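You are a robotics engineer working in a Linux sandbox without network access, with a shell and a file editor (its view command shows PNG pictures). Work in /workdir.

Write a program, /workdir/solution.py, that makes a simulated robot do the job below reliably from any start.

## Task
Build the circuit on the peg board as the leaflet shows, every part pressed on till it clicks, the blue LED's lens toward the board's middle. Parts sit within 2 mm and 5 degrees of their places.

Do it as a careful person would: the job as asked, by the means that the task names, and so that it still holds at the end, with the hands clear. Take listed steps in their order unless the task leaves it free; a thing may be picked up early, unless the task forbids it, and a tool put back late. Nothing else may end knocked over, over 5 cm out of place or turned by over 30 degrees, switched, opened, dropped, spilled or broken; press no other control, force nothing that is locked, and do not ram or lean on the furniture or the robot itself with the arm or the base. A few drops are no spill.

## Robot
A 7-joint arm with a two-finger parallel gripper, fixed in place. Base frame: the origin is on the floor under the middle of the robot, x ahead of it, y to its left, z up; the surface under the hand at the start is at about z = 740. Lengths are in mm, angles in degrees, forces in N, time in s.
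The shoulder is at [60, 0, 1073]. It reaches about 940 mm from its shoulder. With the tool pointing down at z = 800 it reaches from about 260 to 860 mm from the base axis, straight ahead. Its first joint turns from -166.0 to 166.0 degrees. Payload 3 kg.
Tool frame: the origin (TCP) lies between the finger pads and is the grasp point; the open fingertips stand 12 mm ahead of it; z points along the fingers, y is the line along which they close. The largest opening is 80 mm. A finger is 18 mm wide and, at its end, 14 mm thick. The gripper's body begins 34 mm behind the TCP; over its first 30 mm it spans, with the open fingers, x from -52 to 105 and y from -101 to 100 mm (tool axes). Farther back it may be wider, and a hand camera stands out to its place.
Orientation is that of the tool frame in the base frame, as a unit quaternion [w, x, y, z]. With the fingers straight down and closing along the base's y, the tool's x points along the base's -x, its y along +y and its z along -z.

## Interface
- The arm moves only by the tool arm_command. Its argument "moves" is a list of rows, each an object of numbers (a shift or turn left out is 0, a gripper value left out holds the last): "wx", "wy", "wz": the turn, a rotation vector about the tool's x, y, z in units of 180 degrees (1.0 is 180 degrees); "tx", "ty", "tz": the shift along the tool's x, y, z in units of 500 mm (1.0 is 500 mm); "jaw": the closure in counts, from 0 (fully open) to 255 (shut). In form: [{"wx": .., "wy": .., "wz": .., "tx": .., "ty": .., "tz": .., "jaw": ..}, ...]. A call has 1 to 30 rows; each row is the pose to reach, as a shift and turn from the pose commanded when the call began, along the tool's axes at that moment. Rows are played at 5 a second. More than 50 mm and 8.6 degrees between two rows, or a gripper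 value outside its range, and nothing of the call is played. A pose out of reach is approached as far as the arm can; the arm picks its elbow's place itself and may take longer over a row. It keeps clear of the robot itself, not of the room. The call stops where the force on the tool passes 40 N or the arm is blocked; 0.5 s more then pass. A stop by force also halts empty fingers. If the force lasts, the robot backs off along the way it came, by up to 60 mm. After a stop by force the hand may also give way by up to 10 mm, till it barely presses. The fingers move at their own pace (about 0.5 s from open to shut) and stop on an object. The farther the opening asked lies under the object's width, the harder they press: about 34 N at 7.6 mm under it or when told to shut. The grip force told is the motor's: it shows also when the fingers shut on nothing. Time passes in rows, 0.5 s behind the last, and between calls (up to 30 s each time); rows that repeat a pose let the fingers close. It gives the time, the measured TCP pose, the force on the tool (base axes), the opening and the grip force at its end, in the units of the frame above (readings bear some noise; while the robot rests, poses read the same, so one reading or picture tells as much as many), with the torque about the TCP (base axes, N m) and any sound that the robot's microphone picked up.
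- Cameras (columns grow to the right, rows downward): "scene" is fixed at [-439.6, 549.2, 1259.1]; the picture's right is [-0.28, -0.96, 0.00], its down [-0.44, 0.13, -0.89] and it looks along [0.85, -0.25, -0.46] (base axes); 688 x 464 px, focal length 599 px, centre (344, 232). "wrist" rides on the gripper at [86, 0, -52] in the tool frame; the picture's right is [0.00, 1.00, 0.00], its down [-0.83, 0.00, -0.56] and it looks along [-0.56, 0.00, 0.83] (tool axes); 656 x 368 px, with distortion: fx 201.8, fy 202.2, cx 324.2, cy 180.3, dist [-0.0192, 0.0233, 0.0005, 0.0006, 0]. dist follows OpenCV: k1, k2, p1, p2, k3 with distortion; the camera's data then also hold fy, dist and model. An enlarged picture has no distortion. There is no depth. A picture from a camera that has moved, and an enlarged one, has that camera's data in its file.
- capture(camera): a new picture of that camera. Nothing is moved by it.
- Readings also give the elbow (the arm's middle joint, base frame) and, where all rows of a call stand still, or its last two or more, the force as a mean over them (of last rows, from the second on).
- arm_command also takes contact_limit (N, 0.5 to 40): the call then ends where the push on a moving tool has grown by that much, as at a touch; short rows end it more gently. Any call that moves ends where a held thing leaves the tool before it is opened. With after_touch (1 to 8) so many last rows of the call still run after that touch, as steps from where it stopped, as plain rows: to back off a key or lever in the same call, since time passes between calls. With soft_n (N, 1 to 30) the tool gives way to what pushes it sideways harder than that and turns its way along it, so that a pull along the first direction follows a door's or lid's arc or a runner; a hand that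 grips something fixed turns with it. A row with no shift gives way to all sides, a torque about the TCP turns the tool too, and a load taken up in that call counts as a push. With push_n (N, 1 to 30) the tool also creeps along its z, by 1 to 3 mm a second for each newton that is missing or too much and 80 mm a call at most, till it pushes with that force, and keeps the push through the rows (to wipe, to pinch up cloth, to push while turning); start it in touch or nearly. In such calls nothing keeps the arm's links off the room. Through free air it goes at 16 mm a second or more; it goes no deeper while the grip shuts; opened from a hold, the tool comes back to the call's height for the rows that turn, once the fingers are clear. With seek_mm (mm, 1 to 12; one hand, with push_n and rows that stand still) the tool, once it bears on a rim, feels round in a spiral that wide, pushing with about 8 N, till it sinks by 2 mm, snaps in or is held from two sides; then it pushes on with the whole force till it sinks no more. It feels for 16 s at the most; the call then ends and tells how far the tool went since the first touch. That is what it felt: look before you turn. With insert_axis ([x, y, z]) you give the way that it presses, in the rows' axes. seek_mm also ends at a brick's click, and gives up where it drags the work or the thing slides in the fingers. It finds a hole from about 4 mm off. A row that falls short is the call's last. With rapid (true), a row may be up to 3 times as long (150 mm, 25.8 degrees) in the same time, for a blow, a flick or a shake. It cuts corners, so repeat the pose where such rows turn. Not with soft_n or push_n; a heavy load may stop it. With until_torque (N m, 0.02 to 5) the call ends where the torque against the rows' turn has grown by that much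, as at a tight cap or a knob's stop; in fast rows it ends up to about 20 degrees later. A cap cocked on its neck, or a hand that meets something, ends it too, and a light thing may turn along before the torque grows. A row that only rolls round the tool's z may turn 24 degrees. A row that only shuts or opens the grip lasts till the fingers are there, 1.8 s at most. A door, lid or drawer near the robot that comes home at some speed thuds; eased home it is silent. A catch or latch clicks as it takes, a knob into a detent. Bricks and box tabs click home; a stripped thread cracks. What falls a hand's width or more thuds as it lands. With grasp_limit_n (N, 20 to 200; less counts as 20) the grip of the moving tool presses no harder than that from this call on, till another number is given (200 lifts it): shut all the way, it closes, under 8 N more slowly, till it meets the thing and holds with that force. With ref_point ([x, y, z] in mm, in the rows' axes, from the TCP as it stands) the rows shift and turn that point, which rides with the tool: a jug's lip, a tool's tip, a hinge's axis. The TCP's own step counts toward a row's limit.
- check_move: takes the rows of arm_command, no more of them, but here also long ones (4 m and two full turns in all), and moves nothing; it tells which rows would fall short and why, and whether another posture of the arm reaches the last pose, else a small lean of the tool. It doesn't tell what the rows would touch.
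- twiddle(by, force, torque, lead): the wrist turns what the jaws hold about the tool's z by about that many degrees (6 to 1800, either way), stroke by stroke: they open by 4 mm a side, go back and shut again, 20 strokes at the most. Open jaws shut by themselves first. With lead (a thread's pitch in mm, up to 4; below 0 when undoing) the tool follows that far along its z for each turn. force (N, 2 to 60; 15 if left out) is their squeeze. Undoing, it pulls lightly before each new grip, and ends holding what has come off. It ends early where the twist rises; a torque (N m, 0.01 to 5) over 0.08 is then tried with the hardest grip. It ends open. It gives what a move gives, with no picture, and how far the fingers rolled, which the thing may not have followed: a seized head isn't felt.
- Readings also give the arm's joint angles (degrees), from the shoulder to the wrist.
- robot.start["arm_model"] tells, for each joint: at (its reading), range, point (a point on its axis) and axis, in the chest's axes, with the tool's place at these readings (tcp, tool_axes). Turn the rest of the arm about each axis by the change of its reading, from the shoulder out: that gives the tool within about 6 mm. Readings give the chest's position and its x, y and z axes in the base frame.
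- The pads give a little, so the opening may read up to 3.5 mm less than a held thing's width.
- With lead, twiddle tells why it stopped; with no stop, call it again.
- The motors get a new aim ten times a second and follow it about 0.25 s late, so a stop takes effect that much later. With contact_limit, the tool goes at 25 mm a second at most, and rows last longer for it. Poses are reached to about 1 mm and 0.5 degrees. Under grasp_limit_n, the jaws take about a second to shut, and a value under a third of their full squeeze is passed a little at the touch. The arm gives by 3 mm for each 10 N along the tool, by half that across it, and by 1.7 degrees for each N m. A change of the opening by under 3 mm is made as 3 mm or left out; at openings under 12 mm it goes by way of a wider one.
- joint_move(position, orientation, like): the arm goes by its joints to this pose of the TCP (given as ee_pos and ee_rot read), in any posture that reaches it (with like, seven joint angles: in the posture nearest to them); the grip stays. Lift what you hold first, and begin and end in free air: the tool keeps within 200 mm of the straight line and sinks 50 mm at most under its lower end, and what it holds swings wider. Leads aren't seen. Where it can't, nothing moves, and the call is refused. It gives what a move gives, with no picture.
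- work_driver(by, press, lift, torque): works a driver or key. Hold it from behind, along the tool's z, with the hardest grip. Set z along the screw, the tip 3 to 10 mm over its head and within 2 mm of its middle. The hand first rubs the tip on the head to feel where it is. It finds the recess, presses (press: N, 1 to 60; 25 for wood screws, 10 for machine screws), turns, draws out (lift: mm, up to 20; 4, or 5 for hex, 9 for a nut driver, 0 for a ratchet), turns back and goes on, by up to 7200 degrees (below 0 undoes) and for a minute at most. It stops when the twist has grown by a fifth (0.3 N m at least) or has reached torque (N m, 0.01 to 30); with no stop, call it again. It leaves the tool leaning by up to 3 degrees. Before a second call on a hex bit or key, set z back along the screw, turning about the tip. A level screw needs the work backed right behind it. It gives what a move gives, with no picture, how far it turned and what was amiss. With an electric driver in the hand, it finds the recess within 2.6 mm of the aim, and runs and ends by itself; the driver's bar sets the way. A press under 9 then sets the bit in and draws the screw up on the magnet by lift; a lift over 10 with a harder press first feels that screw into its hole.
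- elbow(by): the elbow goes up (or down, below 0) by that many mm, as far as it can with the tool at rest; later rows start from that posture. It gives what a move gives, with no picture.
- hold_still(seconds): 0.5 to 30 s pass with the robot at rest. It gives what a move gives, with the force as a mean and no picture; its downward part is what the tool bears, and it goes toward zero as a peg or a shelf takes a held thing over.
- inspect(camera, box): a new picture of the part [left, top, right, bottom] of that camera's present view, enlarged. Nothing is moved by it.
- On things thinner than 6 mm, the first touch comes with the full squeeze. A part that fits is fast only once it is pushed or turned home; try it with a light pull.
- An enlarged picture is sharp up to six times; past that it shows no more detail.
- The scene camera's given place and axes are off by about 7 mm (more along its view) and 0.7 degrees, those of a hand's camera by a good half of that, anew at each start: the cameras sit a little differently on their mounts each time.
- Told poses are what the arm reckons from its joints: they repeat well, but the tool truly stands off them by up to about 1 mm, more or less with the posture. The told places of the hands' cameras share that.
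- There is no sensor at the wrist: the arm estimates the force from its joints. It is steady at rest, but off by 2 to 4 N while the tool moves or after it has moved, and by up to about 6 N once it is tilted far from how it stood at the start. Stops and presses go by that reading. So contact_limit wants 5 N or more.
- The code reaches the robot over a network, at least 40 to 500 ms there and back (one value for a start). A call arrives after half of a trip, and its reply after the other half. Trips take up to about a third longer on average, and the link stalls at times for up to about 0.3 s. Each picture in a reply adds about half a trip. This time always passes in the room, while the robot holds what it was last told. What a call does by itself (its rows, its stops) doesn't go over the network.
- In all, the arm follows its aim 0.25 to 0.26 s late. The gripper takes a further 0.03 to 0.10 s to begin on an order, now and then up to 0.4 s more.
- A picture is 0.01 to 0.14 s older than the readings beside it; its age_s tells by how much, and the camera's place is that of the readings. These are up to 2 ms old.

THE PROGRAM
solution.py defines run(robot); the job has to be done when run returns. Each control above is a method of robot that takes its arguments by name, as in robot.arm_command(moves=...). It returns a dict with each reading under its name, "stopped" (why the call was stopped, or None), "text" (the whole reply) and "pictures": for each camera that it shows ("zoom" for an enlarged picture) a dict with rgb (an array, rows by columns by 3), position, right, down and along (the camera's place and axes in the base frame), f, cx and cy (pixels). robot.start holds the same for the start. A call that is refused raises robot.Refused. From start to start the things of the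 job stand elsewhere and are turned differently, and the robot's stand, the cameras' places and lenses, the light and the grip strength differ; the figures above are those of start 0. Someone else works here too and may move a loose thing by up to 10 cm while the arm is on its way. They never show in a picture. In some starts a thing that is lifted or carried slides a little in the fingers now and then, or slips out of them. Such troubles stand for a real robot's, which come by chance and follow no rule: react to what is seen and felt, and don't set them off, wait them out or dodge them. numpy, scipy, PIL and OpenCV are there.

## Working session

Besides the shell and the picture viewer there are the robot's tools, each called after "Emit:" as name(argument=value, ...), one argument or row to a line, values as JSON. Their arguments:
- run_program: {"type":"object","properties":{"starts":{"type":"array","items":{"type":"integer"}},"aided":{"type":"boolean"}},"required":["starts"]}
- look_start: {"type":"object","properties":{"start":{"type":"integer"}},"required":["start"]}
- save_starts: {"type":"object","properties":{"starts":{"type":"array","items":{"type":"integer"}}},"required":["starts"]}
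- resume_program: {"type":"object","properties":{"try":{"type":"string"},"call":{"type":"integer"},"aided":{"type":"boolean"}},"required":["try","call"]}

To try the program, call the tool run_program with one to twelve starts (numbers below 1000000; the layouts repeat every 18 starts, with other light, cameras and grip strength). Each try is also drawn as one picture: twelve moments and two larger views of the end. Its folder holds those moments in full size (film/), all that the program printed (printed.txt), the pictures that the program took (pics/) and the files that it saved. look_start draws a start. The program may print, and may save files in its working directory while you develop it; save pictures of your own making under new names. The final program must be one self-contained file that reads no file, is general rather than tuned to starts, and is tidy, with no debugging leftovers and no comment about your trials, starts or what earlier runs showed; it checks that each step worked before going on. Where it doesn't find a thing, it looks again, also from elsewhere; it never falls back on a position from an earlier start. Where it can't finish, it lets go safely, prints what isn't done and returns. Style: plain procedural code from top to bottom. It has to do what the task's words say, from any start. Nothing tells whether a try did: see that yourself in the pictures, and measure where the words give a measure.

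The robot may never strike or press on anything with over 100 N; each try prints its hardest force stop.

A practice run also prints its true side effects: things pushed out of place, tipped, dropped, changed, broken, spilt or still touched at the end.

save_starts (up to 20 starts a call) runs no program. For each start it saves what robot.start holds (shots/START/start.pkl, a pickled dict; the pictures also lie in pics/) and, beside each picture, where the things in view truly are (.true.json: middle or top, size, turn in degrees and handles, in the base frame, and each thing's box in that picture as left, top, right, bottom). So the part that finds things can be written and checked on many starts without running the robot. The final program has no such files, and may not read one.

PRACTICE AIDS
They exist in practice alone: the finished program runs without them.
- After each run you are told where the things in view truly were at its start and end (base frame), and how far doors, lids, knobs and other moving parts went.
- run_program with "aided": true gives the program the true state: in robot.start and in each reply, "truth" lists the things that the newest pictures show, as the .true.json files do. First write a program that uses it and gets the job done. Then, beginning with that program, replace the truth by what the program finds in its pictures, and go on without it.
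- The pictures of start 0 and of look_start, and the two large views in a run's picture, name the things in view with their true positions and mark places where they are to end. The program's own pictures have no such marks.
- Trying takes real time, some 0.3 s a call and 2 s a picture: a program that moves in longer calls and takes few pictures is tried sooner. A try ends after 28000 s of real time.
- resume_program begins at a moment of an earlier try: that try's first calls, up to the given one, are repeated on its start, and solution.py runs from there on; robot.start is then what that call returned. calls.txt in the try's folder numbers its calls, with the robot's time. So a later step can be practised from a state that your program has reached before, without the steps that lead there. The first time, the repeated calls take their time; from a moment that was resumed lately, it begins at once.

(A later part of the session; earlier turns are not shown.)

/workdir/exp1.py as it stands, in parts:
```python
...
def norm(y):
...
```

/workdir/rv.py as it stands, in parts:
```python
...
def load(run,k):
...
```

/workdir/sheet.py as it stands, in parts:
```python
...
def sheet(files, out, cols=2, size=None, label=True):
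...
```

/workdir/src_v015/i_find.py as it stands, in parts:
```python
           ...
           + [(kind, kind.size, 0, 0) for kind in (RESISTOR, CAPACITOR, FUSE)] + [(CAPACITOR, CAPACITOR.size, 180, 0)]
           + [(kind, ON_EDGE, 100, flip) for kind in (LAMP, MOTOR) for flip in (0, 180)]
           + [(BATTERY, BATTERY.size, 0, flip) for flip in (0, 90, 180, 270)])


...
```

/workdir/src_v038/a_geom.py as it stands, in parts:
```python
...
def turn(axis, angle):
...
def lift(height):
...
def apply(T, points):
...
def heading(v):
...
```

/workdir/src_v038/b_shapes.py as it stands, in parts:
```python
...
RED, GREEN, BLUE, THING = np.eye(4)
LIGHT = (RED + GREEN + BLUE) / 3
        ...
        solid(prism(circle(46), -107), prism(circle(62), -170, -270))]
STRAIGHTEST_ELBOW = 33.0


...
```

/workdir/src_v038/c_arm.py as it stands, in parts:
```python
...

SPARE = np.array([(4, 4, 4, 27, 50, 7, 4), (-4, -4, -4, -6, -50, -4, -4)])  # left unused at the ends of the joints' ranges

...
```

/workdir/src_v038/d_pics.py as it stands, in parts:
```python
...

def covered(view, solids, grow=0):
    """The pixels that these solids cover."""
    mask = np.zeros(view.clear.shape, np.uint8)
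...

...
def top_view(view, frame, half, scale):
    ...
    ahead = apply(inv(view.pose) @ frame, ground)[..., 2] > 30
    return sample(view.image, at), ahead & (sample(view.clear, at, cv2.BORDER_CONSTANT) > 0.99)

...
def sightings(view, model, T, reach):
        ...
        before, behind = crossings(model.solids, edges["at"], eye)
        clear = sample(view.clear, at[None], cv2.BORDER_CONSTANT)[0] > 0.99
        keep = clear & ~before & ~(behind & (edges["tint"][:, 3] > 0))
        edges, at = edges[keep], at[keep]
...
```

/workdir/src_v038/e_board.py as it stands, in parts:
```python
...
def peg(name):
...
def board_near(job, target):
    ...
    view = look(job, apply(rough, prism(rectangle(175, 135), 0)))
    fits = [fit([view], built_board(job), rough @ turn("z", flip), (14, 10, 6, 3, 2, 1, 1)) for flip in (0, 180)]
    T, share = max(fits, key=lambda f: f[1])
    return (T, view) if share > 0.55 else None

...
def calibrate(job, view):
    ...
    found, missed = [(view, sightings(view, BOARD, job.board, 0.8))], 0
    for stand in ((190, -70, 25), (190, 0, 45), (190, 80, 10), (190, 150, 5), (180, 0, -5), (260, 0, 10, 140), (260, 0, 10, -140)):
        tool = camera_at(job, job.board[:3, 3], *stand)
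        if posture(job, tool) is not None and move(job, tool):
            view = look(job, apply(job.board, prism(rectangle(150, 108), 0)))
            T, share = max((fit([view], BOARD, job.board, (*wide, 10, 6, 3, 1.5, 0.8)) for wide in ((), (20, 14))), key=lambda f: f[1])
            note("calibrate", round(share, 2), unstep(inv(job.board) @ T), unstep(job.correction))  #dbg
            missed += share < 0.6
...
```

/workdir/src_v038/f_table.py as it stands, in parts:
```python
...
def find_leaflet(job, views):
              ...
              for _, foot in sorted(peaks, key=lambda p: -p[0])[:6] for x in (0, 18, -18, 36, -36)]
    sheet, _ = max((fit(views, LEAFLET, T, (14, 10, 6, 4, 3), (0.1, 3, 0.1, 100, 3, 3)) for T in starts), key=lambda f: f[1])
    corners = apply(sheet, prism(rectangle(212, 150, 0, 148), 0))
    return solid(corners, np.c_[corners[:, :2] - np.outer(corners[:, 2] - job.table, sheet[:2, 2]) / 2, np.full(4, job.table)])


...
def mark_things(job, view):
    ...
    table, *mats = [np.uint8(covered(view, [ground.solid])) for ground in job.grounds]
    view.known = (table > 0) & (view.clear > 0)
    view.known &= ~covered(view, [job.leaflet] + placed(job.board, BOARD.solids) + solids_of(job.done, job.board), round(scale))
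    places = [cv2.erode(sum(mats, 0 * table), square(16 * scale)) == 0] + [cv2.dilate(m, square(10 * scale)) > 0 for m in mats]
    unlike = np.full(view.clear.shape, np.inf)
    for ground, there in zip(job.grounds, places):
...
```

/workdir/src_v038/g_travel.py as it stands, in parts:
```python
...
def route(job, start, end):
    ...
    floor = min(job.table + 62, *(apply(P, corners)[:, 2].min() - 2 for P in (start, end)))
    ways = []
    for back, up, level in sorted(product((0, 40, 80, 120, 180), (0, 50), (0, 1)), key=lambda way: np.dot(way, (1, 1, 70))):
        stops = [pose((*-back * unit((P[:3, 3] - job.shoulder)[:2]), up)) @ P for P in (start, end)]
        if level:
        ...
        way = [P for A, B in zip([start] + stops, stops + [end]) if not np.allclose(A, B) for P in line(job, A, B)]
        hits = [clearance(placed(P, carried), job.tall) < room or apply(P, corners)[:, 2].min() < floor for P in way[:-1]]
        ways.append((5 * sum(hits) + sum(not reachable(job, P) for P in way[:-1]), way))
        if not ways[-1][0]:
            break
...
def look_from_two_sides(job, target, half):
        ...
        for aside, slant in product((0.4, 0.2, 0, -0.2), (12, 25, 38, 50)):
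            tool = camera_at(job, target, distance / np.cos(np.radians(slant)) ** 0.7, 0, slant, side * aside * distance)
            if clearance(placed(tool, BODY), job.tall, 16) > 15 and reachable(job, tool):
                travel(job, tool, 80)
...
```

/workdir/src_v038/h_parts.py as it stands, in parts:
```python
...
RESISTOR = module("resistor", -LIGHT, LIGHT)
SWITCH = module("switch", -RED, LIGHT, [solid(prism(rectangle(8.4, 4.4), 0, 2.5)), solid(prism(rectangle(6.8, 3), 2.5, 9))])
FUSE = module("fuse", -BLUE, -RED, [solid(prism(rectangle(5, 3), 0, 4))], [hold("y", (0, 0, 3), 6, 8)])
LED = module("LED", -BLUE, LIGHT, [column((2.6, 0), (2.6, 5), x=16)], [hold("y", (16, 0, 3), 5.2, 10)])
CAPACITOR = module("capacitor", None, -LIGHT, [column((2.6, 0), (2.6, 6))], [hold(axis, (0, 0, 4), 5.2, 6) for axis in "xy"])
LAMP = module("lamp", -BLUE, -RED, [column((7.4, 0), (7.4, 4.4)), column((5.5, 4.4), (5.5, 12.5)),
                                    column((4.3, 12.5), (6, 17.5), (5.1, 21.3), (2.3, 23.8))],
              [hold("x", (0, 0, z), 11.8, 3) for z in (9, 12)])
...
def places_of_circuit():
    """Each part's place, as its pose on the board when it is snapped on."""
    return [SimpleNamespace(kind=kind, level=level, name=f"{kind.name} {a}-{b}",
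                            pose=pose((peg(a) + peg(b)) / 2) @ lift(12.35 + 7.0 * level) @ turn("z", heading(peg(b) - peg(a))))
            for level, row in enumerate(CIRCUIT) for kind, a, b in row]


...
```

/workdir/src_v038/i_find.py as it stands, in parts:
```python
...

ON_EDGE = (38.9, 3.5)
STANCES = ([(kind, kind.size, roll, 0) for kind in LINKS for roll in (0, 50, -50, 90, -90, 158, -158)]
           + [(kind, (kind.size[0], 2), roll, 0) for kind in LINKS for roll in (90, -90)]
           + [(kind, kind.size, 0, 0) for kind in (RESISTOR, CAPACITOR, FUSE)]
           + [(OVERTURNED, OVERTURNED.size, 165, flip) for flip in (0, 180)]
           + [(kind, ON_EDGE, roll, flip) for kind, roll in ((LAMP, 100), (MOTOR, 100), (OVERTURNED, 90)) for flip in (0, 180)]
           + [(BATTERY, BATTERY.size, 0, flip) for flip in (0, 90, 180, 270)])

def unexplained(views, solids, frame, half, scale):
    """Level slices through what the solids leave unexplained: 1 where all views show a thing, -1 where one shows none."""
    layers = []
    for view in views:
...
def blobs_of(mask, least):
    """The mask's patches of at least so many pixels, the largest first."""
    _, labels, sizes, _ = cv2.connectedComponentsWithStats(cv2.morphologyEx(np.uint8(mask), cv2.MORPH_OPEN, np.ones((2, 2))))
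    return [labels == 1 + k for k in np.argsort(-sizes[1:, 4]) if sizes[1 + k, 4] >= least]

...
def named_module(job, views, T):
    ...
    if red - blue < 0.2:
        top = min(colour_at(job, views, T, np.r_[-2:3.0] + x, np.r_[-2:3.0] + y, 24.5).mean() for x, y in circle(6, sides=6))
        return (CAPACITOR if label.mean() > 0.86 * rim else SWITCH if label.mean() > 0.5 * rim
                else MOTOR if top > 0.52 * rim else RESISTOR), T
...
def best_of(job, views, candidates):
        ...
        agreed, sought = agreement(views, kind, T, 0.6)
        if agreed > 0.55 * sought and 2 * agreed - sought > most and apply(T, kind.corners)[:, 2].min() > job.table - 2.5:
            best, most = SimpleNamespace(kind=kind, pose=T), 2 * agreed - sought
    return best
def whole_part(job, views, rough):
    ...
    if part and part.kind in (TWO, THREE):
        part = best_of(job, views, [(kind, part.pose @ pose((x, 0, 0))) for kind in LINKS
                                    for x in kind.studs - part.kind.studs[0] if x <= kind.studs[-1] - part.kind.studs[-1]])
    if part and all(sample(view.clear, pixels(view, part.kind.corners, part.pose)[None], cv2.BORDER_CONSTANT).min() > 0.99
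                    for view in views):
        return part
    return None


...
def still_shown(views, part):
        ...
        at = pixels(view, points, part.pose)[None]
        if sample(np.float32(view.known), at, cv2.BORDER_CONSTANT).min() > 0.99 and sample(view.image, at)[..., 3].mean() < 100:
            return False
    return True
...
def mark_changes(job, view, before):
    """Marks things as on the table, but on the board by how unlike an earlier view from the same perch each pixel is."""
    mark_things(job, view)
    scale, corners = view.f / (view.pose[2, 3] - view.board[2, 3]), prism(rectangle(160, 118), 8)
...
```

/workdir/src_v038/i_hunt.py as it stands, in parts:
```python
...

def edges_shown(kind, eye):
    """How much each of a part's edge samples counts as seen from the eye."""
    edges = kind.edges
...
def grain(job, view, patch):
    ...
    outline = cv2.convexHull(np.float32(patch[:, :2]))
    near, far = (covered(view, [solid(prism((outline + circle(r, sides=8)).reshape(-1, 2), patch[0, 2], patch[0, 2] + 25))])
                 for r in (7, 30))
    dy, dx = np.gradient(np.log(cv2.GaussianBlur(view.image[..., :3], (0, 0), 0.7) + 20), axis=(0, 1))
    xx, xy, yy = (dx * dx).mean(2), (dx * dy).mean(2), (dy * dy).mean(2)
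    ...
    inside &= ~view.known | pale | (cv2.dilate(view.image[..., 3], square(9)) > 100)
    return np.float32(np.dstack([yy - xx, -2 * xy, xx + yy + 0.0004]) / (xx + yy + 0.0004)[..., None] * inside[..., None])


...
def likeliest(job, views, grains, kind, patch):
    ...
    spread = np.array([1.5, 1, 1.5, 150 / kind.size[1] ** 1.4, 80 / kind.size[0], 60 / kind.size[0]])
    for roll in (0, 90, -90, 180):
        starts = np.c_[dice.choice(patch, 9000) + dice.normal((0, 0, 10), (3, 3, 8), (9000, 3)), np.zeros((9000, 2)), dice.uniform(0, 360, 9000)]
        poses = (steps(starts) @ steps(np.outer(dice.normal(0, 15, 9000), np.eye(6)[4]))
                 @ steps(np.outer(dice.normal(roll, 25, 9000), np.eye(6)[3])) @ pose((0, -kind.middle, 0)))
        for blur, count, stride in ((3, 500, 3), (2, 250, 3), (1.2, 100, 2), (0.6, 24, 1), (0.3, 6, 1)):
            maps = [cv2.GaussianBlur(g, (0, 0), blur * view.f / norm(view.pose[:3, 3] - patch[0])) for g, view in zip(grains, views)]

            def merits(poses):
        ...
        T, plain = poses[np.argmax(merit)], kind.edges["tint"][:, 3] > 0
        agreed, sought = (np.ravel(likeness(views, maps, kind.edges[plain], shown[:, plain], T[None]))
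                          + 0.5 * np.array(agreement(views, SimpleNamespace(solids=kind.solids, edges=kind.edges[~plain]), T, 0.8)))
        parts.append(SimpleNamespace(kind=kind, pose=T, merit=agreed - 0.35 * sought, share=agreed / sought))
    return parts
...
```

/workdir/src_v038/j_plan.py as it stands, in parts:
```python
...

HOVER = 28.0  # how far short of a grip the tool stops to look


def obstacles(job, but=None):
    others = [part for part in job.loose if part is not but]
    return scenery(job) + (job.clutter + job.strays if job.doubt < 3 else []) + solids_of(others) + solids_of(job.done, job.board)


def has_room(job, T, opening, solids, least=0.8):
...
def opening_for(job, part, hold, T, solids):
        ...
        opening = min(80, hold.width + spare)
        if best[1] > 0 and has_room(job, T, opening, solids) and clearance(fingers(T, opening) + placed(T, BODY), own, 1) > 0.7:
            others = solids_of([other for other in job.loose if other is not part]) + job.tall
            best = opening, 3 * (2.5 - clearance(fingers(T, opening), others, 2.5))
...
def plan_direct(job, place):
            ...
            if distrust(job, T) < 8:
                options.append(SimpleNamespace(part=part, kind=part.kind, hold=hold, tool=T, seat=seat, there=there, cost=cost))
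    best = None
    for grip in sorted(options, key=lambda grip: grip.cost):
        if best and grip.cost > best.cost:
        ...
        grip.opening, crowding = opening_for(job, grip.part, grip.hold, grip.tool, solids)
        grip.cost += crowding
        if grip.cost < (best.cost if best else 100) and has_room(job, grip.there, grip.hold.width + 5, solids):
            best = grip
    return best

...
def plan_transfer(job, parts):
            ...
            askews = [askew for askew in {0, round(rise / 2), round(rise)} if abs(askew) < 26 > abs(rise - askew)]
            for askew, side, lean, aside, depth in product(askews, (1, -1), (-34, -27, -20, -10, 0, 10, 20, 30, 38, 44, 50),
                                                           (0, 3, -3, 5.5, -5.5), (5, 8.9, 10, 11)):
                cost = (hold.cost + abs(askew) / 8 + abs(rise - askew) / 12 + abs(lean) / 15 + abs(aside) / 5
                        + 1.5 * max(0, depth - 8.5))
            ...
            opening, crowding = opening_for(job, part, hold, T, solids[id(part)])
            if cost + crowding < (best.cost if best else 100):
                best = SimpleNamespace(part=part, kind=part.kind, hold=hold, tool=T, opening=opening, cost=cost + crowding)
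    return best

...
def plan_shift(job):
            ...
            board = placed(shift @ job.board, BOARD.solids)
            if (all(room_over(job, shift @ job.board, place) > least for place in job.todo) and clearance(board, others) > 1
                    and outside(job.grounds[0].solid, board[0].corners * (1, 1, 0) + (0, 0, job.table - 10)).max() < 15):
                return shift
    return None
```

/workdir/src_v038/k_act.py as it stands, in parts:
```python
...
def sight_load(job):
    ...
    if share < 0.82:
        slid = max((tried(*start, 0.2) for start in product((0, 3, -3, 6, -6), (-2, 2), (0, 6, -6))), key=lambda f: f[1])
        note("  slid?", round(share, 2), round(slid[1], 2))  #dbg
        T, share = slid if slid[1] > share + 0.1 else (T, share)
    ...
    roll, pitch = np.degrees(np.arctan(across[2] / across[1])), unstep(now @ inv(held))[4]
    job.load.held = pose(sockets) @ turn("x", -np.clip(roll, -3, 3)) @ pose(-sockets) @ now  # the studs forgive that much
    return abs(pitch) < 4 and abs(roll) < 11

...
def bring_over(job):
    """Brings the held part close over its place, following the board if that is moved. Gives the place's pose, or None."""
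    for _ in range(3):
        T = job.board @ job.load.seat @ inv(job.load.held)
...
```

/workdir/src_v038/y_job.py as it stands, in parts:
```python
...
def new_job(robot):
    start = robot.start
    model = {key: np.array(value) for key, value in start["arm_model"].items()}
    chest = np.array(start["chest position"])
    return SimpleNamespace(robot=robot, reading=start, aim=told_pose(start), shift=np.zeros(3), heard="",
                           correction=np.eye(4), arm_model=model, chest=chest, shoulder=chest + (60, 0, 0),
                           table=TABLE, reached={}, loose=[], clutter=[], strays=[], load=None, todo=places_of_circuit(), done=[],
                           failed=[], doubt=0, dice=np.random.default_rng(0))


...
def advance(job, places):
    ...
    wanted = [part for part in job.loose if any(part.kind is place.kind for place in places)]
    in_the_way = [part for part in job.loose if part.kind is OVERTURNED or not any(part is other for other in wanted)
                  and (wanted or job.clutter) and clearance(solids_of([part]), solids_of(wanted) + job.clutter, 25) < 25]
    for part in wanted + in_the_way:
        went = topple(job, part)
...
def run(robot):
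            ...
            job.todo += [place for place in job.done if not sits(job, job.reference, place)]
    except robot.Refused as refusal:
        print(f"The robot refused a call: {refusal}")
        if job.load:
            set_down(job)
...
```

```bash
cd /workdir && cat > tidy1.py <<'EOF'
import re
def sub(f, a, b):
    p = f'src/{f}.py'; s = open(p).read()
    assert s.count(a) == 1, (f, a, s.count(a))
    open(p, 'w').write(s.replace(a, b))

sub('b_shapes', "STRAIGHTEST_ELBOW = 33.0\n", "")
sub('c_arm', "SPARE = np.array([(4, 4, 4, 27, 50, 7, 4), (-4, -4, -4, -6, -50, -4, -4)])  # left unused at the ends of the joints' ranges",
    "SPARE = np.array([(4, 4, 4, 27, 50, 7, 4), (-4, -4, -4, -6, -50, -4, -4)])  # unused ends of the joints' ranges")
sub('e_board', """    for stand in ((190, -70, 25), (190, 0, 45), (190, 80, 10), (190, 150, 5), (180, 0, -5), (260, 0, 10, 140), (260, 0, 10, -140)):
""", """    for stand in ((190, -70, 25), (190, 0, 45), (190, 80, 10), (190, 150, 5), (180, 0, -5),
                  (260, 0, 10, 140), (260, 0, 10, -140)):
""")
sub('e_board', """            T, share = max((fit([view], BOARD, job.board, (*wide, 10, 6, 3, 1.5, 0.8)) for wide in ((), (20, 14))), key=lambda f: f[1])
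""", """            T, share = best_fit(fit([view], BOARD, job.board, (*wide, 10, 6, 3, 1.5, 0.8)) for wide in ((), (20, 14)))
""")
sub('e_board', """    fits = [fit([view], built_board(job), rough @ turn("z", flip), (14, 10, 6, 3, 2, 1, 1)) for flip in (0, 180)]
    T, share = max(fits, key=lambda f: f[1])
""", """    ways = [rough @ turn("z", flip) for flip in (0, 180)]
    T, share = best_fit(fit([view], built_board(job), T, (14, 10, 6, 3, 2, 1, 1)) for T in ways)
""")
s = open('src/d_pics.py').read()
open('src/d_pics.py', 'w').write(s + '''

def best_fit(fits):
    return max(fits, key=lambda result: result[1])
''')
sub('f_table', """    sheet, _ = max((fit(views, LEAFLET, T, (14, 10, 6, 4, 3), (0.1, 3, 0.1, 100, 3, 3)) for T in starts), key=lambda f: f[1])
""", """    sheet, _ = best_fit(fit(views, LEAFLET, T, (14, 10, 6, 4, 3), (0.1, 3, 0.1, 100, 3, 3)) for T in starts)
""")
sub('f_table', """    return solid(corners, np.c_[corners[:, :2] - np.outer(corners[:, 2] - job.table, sheet[:2, 2]) / 2, np.full(4, job.table)])
""", """    stand = corners[:, :2] - np.outer(corners[:, 2] - job.table, sheet[:2, 2]) / 2
    return solid(corners, prism(stand, job.table))
""")
sub('f_table', """    view.known = (table > 0) & (view.clear > 0)
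    view.known &= ~covered(view, [job.leaflet] + placed(job.board, BOARD.solids) + solids_of(job.done, job.board), round(scale))
    places = [cv2.erode(sum(mats, 0 * table), square(16 * scale)) == 0] + [cv2.dilate(m, square(10 * scale)) > 0 for m in mats]
""", """    fixtures = [job.leaflet] + placed(job.board, BOARD.solids) + solids_of(job.done, job.board)
    view.known = (table > 0) & (view.clear > 0) & ~covered(view, fixtures, round(scale))
    places = [cv2.erode(sum(mats, 0 * table), square(16 * scale)) == 0]
    places += [cv2.dilate(mat, square(10 * scale)) > 0 for mat in mats]
""")
sub('g_travel', """    ways = []
    for back, up, level in sorted(product((0, 40, 80, 120, 180), (0, 50), (0, 1)), key=lambda way: np.dot(way, (1, 1, 70))):
""", """    ways, detours = [], product((0, 40, 80, 120, 180), (0, 50), (0, 1))
    for back, up, level in sorted(detours, key=lambda detour: np.dot(detour, (1, 1, 70))):
""")
sub('g_travel', """        hits = [clearance(placed(P, carried), job.tall) < room or apply(P, corners)[:, 2].min() < floor for P in way[:-1]]
        ways.append((5 * sum(hits) + sum(not reachable(job, P) for P in way[:-1]), way))
""", """        hits = sum(clearance(placed(P, carried), job.tall) < room or apply(P, corners)[:, 2].min() < floor
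                   for P in way[:-1])
        ways.append((5 * hits + sum(not reachable(job, P) for P in way[:-1]), way))
""")
sub('g_travel', """            tool = camera_at(job, target, distance / np.cos(np.radians(slant)) ** 0.7, 0, slant, side * aside * distance)
""", """            away = distance / np.cos(np.radians(slant)) ** 0.7
            tool = camera_at(job, target, away, 0, slant, side * aside * distance)
""")
sub('h_parts', """SWITCH = module("switch", -RED, LIGHT, [solid(prism(rectangle(8.4, 4.4), 0, 2.5)), solid(prism(rectangle(6.8, 3), 2.5, 9))])
""", """SWITCH = module("switch", -RED, LIGHT,
                [solid(prism(rectangle(8.4, 4.4), 0, 2.5)), solid(prism(rectangle(6.8, 3), 2.5, 9))])
""")
sub('h_parts', """CAPACITOR = module("capacitor", None, -LIGHT, [column((2.6, 0), (2.6, 6))], [hold(axis, (0, 0, 4), 5.2, 6) for axis in "xy"])
""", """CAPACITOR = module("capacitor", None, -LIGHT, [column((2.6, 0), (2.6, 6))],
                   [hold(axis, (0, 0, 4), 5.2, 6) for axis in "xy"])
""")
sub('h_parts', """    return [SimpleNamespace(kind=kind, level=level, name=f"{kind.name} {a}-{b}",
                            pose=pose((peg(a) + peg(b)) / 2) @ lift(12.35 + 7.0 * level) @ turn("z", heading(peg(b) - peg(a))))
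            for level, row in enumerate(CIRCUIT) for kind, a, b in row]
""", """    places = []
    for level, row in enumerate(CIRCUIT):
        for kind, a, b in row:
            T = pose((peg(a) + peg(b)) / 2) @ lift(12.35 + 7.0 * level) @ turn("z", heading(peg(b) - peg(a)))
            places.append(SimpleNamespace(kind=kind, level=level, name=f"{kind.name} {a}-{b}", pose=T))
    return places
""")
sub('i_find', """ON_EDGE = (38.9, 3.5)
""", """ON_EDGE = (38.9, 3.5)
# The ways in which parts lie: the kind, the half size of the bar that it shows from above, its roll and its turn.
""")
sub('i_find', """           + [(kind, ON_EDGE, roll, flip) for kind, roll in ((LAMP, 100), (MOTOR, 100), (OVERTURNED, 90)) for flip in (0, 180)]
""", """           + [(kind, ON_EDGE, 100, flip) for kind in (LAMP, MOTOR) for flip in (0, 180)]
           + [(OVERTURNED, ON_EDGE, 90, flip) for flip in (0, 180)]
""")
sub('i_find', '''    """Level slices through what the solids leave unexplained: 1 where all views show a thing, -1 where one shows none."""
''', '''    """Level slices of what the solids do not explain: 1 where all views show a thing, -1 where one shows none."""
''')
sub('i_find', """    _, labels, sizes, _ = cv2.connectedComponentsWithStats(cv2.morphologyEx(np.uint8(mask), cv2.MORPH_OPEN, np.ones((2, 2))))
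""", """    mask = cv2.morphologyEx(np.uint8(mask), cv2.MORPH_OPEN, np.ones((2, 2)))
    _, labels, sizes, _ = cv2.connectedComponentsWithStats(mask)
""")
sub('i_find', """        top = min(colour_at(job, views, T, np.r_[-2:3.0] + x, np.r_[-2:3.0] + y, 24.5).mean() for x, y in circle(6, sides=6))
""", """        near = np.r_[-2:3.0]
        top = min(colour_at(job, views, T, x + near, y + near, 24.5).mean() for x, y in circle(6, sides=6))
""")
sub('i_find', """        if agreed > 0.55 * sought and 2 * agreed - sought > most and apply(T, kind.corners)[:, 2].min() > job.table - 2.5:
""", """        above_table = apply(T, kind.corners)[:, 2].min() > job.table - 2.5
        if above_table and agreed > 0.55 * sought and 2 * agreed - sought > most:
""")
sub('i_find', """        part = best_of(job, views, [(kind, part.pose @ pose((x, 0, 0))) for kind in LINKS
                                    for x in kind.studs - part.kind.studs[0] if x <= kind.studs[-1] - part.kind.studs[-1]])
    if part and all(sample(view.clear, pixels(view, part.kind.corners, part.pose)[None], cv2.BORDER_CONSTANT).min() > 0.99
                    for view in views):
        return part
    return None
""", """        first, last = part.kind.studs[[0, -1]]
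        part = best_of(job, views, [(kind, part.pose @ pose((x, 0, 0))) for kind in LINKS
                                    for x in kind.studs - first if x <= kind.studs[-1] - last])
    if part and all(set_at(view.clear, pixels(view, part.kind.corners, part.pose)[None]).all() for view in views):
        return part
    return None
""")
sub('i_find', """        if sample(np.float32(view.known), at, cv2.BORDER_CONSTANT).min() > 0.99 and sample(view.image, at)[..., 3].mean() < 100:
""", """        if set_at(view.known, at).all() and sample(view.image, at)[..., 3].mean() < 100:
""")
sub('d_pics', """def covered(view, solids, grow=0):
""", '''def set_at(mask, at):
    """Whether the mask is set all round each of these pixels."""
    return sample(np.asarray(mask, np.float32), at, cv2.BORDER_CONSTANT) > 0.99


def covered(view, solids, grow=0):
''')
sub('d_pics', "ahead & (sample(view.clear, at, cv2.BORDER_CONSTANT) > 0.99)", "ahead & set_at(view.clear, at)")
sub('d_pics', """        clear = sample(view.clear, at[None], cv2.BORDER_CONSTANT)[0] > 0.99
        keep = clear & ~before""", """        keep = set_at(view.clear, at[None])[0] & ~before""")
sub('i_find', '''    """Marks things as on the table, but on the board by how unlike an earlier view from the same perch each pixel is."""
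''', '''    """Marks things as on the table, but on the board by how each pixel differs from an earlier, like view."""
''')
sub('i_hunt', """    near, far = (covered(view, [solid(prism((outline + circle(r, sides=8)).reshape(-1, 2), patch[0, 2], patch[0, 2] + 25))])
                 for r in (7, 30))
""", """    rings = [(outline + circle(r, sides=8)).reshape(-1, 2) for r in (7, 30)]
    near, far = (covered(view, [solid(prism(ring, patch[0, 2], patch[0, 2] + 25))]) for ring in rings)
""")
sub('i_hunt', """    return np.float32(np.dstack([yy - xx, -2 * xy, xx + yy + 0.0004]) / (xx + yy + 0.0004)[..., None] * inside[..., None])
""", """    total = xx + yy + 0.0004
    return np.float32(np.dstack([yy - xx, -2 * xy, total]) / total[..., None] * inside[..., None])
""")
sub('i_hunt', """    for roll in (0, 90, -90, 180):
        starts = np.c_[dice.choice(patch, 9000) + dice.normal((0, 0, 10), (3, 3, 8), (9000, 3)), np.zeros((9000, 2)), dice.uniform(0, 360, 9000)]
        poses = (steps(starts) @ steps(np.outer(dice.normal(0, 15, 9000), np.eye(6)[4]))
                 @ steps(np.outer(dice.normal(roll, 25, 9000), np.eye(6)[3])) @ pose((0, -kind.middle, 0)))
        for blur, count, stride in ((3, 500, 3), (2, 250, 3), (1.2, 100, 2), (0.6, 24, 1), (0.3, 6, 1)):
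            maps = [cv2.GaussianBlur(g, (0, 0), blur * view.f / norm(view.pose[:3, 3] - patch[0])) for g, view in zip(grains, views)]
""", """    scales = [view.f / norm(view.pose[:3, 3] - patch[0]) for view in views]
    for roll in (0, 90, -90, 180):
        poses = scattered(dice, patch, roll) @ pose((0, -kind.middle, 0))
        for blur, count, stride in ((3, 500, 3), (2, 250, 3), (1.2, 100, 2), (0.6, 24, 1), (0.3, 6, 1)):
            maps = [cv2.GaussianBlur(g, (0, 0), blur * scale) for g, scale in zip(grains, scales)]
""")
sub('i_hunt', """def edges_shown(kind, eye):
""", '''def scattered(dice, patch, roll, count=9000):
    """Random poses over a patch of points, roughly level lengthwise and rolled by about so much."""
    places = dice.choice(patch, count) + dice.normal((0, 0, 10), (3, 3, 8), (count, 3))
    poses = steps(np.c_[places, np.zeros((count, 2)), dice.uniform(0, 360, count)])
    pitches, rolls = dice.normal(0, 15, count), dice.normal(roll, 25, count)
    return poses @ steps(np.outer(pitches, np.eye(6)[4])) @ steps(np.outer(rolls, np.eye(6)[3]))


def edges_shown(kind, eye):
''')
sub('i_hunt', """        agreed, sought = (np.ravel(likeness(views, maps, kind.edges[plain], shown[:, plain], T[None]))
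                          + 0.5 * np.array(agreement(views, SimpleNamespace(solids=kind.solids, edges=kind.edges[~plain]), T, 0.8)))
""", """        by_contour = np.ravel(likeness(views, maps, kind.edges[plain], shown[:, plain], T[None]))
        by_print = np.array(agreement(views, SimpleNamespace(solids=kind.solids, edges=kind.edges[~plain]), T, 0.8))
        agreed, sought = by_contour + 0.5 * by_print
""")
sub('j_plan', """    others = [part for part in job.loose if part is not but]
    return scenery(job) + (job.clutter + job.strays if job.doubt < 3 else []) + solids_of(others) + solids_of(job.done, job.board)
""", """    others = [part for part in job.loose if part is not but]
    unknown = job.clutter + job.strays if job.doubt < 3 else []
    return scenery(job) + unknown + solids_of(others) + solids_of(job.done, job.board)
""")
sub('j_plan', """        if best[1] > 0 and has_room(job, T, opening, solids) and clearance(fingers(T, opening) + placed(T, BODY), own, 1) > 0.7:
""", """        hand = fingers(T, opening) + placed(T, BODY)
        if best[1] > 0 and has_room(job, T, opening, solids) and clearance(hand, own, 1) > 0.7:
""")
sub('j_plan', """                options.append(SimpleNamespace(part=part, kind=part.kind, hold=hold, tool=T, seat=seat, there=there, cost=cost))
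""", """                options.append(SimpleNamespace(part=part, kind=part.kind, hold=hold, tool=T, seat=seat, there=there,
                                               cost=cost))
""")
sub('j_plan', """            for askew, side, lean, aside, depth in product(askews, (1, -1), (-34, -27, -20, -10, 0, 10, 20, 30, 38, 44, 50),
                                                           (0, 3, -3, 5.5, -5.5), (5, 8.9, 10, 11)):
""", """            for askew, side, lean, aside, depth in product(askews, (1, -1), LEANS, ASIDES, DEPTHS):
""")
sub('j_plan', """HOVER = 28.0  # how far short of a grip the tool stops to look
""", """HOVER = 28.0  # how far short of a grip the tool stops to look
LEANS = (-34, -27, -20, -10, 0, 10, 20, 30, 38, 44, 50)  # of the tool about its closing line
ASIDES = (0, 3, -3, 5.5, -5.5)  # of a pinch from the pads' middle
DEPTHS = (5, 8.9, 10, 11)  # of a pinch ahead of the tool's origin
""")
sub('j_plan', """            if cost + crowding < (best.cost if best else 100):
                best = SimpleNamespace(part=part, kind=part.kind, hold=hold, tool=T, opening=opening, cost=cost + crowding)
""", """            cost += crowding
            if cost < (best.cost if best else 100):
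                best = SimpleNamespace(part=part, kind=part.kind, hold=hold, tool=T, opening=opening, cost=cost)
""")
sub('j_plan', """            if (all(room_over(job, shift @ job.board, place) > least for place in job.todo) and clearance(board, others) > 1
                    and outside(job.grounds[0].solid, board[0].corners * (1, 1, 0) + (0, 0, job.table - 10)).max() < 15):
""", """            overhang = outside(job.grounds[0].solid, prism(board[0].corners[:, :2], job.table - 10)).max()
            if (overhang < 15 and clearance(board, others) > 1
                    and all(room_over(job, shift @ job.board, place) > least for place in job.todo)):
""")
sub('k_act', """        slid = max((tried(*start, 0.2) for start in product((0, 3, -3, 6, -6), (-2, 2), (0, 6, -6))), key=lambda f: f[1])
""", """        slid = best_fit(tried(*start, 0.2) for start in product((0, 3, -3, 6, -6), (-2, 2), (0, 6, -6)))
""")
sub('k_act', """    job.load.held = pose(sockets) @ turn("x", -np.clip(roll, -3, 3)) @ pose(-sockets) @ now  # the studs forgive that much
""", """    forgiven = np.clip(roll, -3, 3)  # by the studs
    job.load.held = pose(sockets) @ turn("x", -forgiven) @ pose(-sockets) @ now
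""")
sub('k_act', '''    """Brings the held part close over its place, following the board if that is moved. Gives the place's pose, or None."""
''', '''    """Brings the held part close over its place, even if the board is moved. Gives the place's pose, or None."""
''')
sub('y_job', """    start = robot.start
    model = {key: np.array(value) for key, value in start["arm_model"].items()}
    chest = np.array(start["chest position"])
    return SimpleNamespace(robot=robot, reading=start, aim=told_pose(start), shift=np.zeros(3), heard="",
                           correction=np.eye(4), arm_model=model, chest=chest, shoulder=chest + (60, 0, 0),
                           table=TABLE, reached={}, loose=[], clutter=[], strays=[], load=None, todo=places_of_circuit(), done=[],
                           failed=[], doubt=0, dice=np.random.default_rng(0))
""", '''    """The record of all that is known; prepare adds the board, the leaflet, the walls and the grounds to it."""
    start, chest = robot.start, np.array(robot.start["chest position"])
    return SimpleNamespace(
        robot=robot, reading=start, heard="", chest=chest, shoulder=chest + (60, 0, 0), table=TABLE,
        arm_model={key: np.array(value) for key, value in start["arm_model"].items()},
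        aim=told_pose(start),  # the pose last commanded
        reached={},  # which poses the arm can reach
        correction=np.eye(4),  # the hand camera's true pose, from its told one
        shift=np.zeros(3),  # the tool's told place, from the one that the camera measures by
        todo=places_of_circuit(), done=[],
        loose=[], load=None,  # the parts that lie about, and the grip on the one in the hand
        clutter=[], strays=[],  # unknown things on the table, and on the board
        failed=[],  # tool poses that did not work
        doubt=0,  # mishaps since the last part went on
        dice=np.random.default_rng(0))
''')
sub('y_job', """    in_the_way = [part for part in job.loose if part.kind is OVERTURNED or not any(part is other for other in wanted)
                  and (wanted or job.clutter) and clearance(solids_of([part]), solids_of(wanted) + job.clutter, 25) < 25]
""", """    sought = solids_of(wanted) + job.clutter
    in_the_way = [part for part in job.loose if not any(part is other for other in wanted)
                  and (part.kind is OVERTURNED or sought and clearance(solids_of([part]), sought, 25) < 25)]
""")
EOF
python tidy1.py && for f in src/*.py; do awk -v f=$f 'length>120 && !/#dbg$/ {print f":"NR": "length": "$0}' $f; done; ./mk.sh && python -c "import lib" && cat reg.py | head -60; cat t55.py | head -40
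```

```text
"""regression of recorded scans: python reg.py RUN..."""
from rv import *
import ast
KINDS['overturned module']=OVERTURNED
for run in sys.argv[1:]:
    same=0
    for l in open(f'runs/{run}/scans.txt'):
        k,n,frame,half,found=ast.literal_eval(l)
        if n<2 or half==[180.0,140.0]: continue
        job,a=job_at(run,k); V=[a,load(run,k+1)[0]]
        for v in V: mark_things(job,v)
        m=len(job.loose); identify(job,V,np.array(frame),np.array(half))
        new=[(p.kind.name,round(tilt_of(p.pose))) for p in job.loose[m:]]
        A,B=sorted(found),sorted(new)
        if len(A)==len(B) and all(x[0]==y[0] and abs(x[1]-y[1])<4 for x,y in zip(A,B)): same+=1
        else: print(run,k,'was',[x for x in A if x not in B],'now',[x for x in B if x not in A],flush=True)
    print(run,'same',same,flush=True)
from rv import *
import ast
for run in sys.argv[1:]:
    for l in open(f'runs/{run}/scans.txt'):
        k,n,frame,half,found=ast.literal_eval(l)
        if n<2: continue
        job,a=job_at(run,k); V=[a,load(run,k+1)[0]]
        for v in V: mark_things(job,v)
        m=len(job.loose); identify(job,V,np.array(frame),np.array(half))
        print(run,k,[(n[:5],t) for n,t in found],'->',[(p.kind.name[:5],round(tilt_of(p.pose),1),round(p.pose[2,3]-job.table,1)) for p in job.loose[m:]],flush=True)
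```

```bash
cd /workdir && grep -l -E "Traceback|Error" runs/*/printed.txt; ls runs | tail -30 | tr '\n' ' '; timeout 550 python reg.py 038_start61 038_start70
```

```text
runs/023_start31/printed.txt
031_start40 031_start41 031_start42 032_start43 032_start44 033_start39 033_start41 034_start39 034_start41 035_start45 035_start46 035_start47 035_start48 035_start49 035_start50 036_start47 036_start48 036_start51 037_start43 037_start44 037_start52 037_start53 038_start54 038_start61 038_start62 038_start65 038_start66 038_start69 038_start70 038_start71 038_start61 same 19
038_start70 same 14
```

```bash
cd /workdir && python - <<'EOF'
p='src/y_job.py'; s=open(p).read()
a='''    except robot.Refused as refusal:
        print(f"The robot refused a call: {refusal}")
'''
b='''    except Exception as trouble:  # whatever it is, the hand is still to be emptied and taken clear
        import traceback; traceback.print_exc()  #dbg
        print(f"Cannot go on: {trouble!r}")
'''
assert a in s
open(p,'w').write(s.replace(a,b))
EOF
./mk.sh dev && python -c "import solution"
```

```text
(no output)
```

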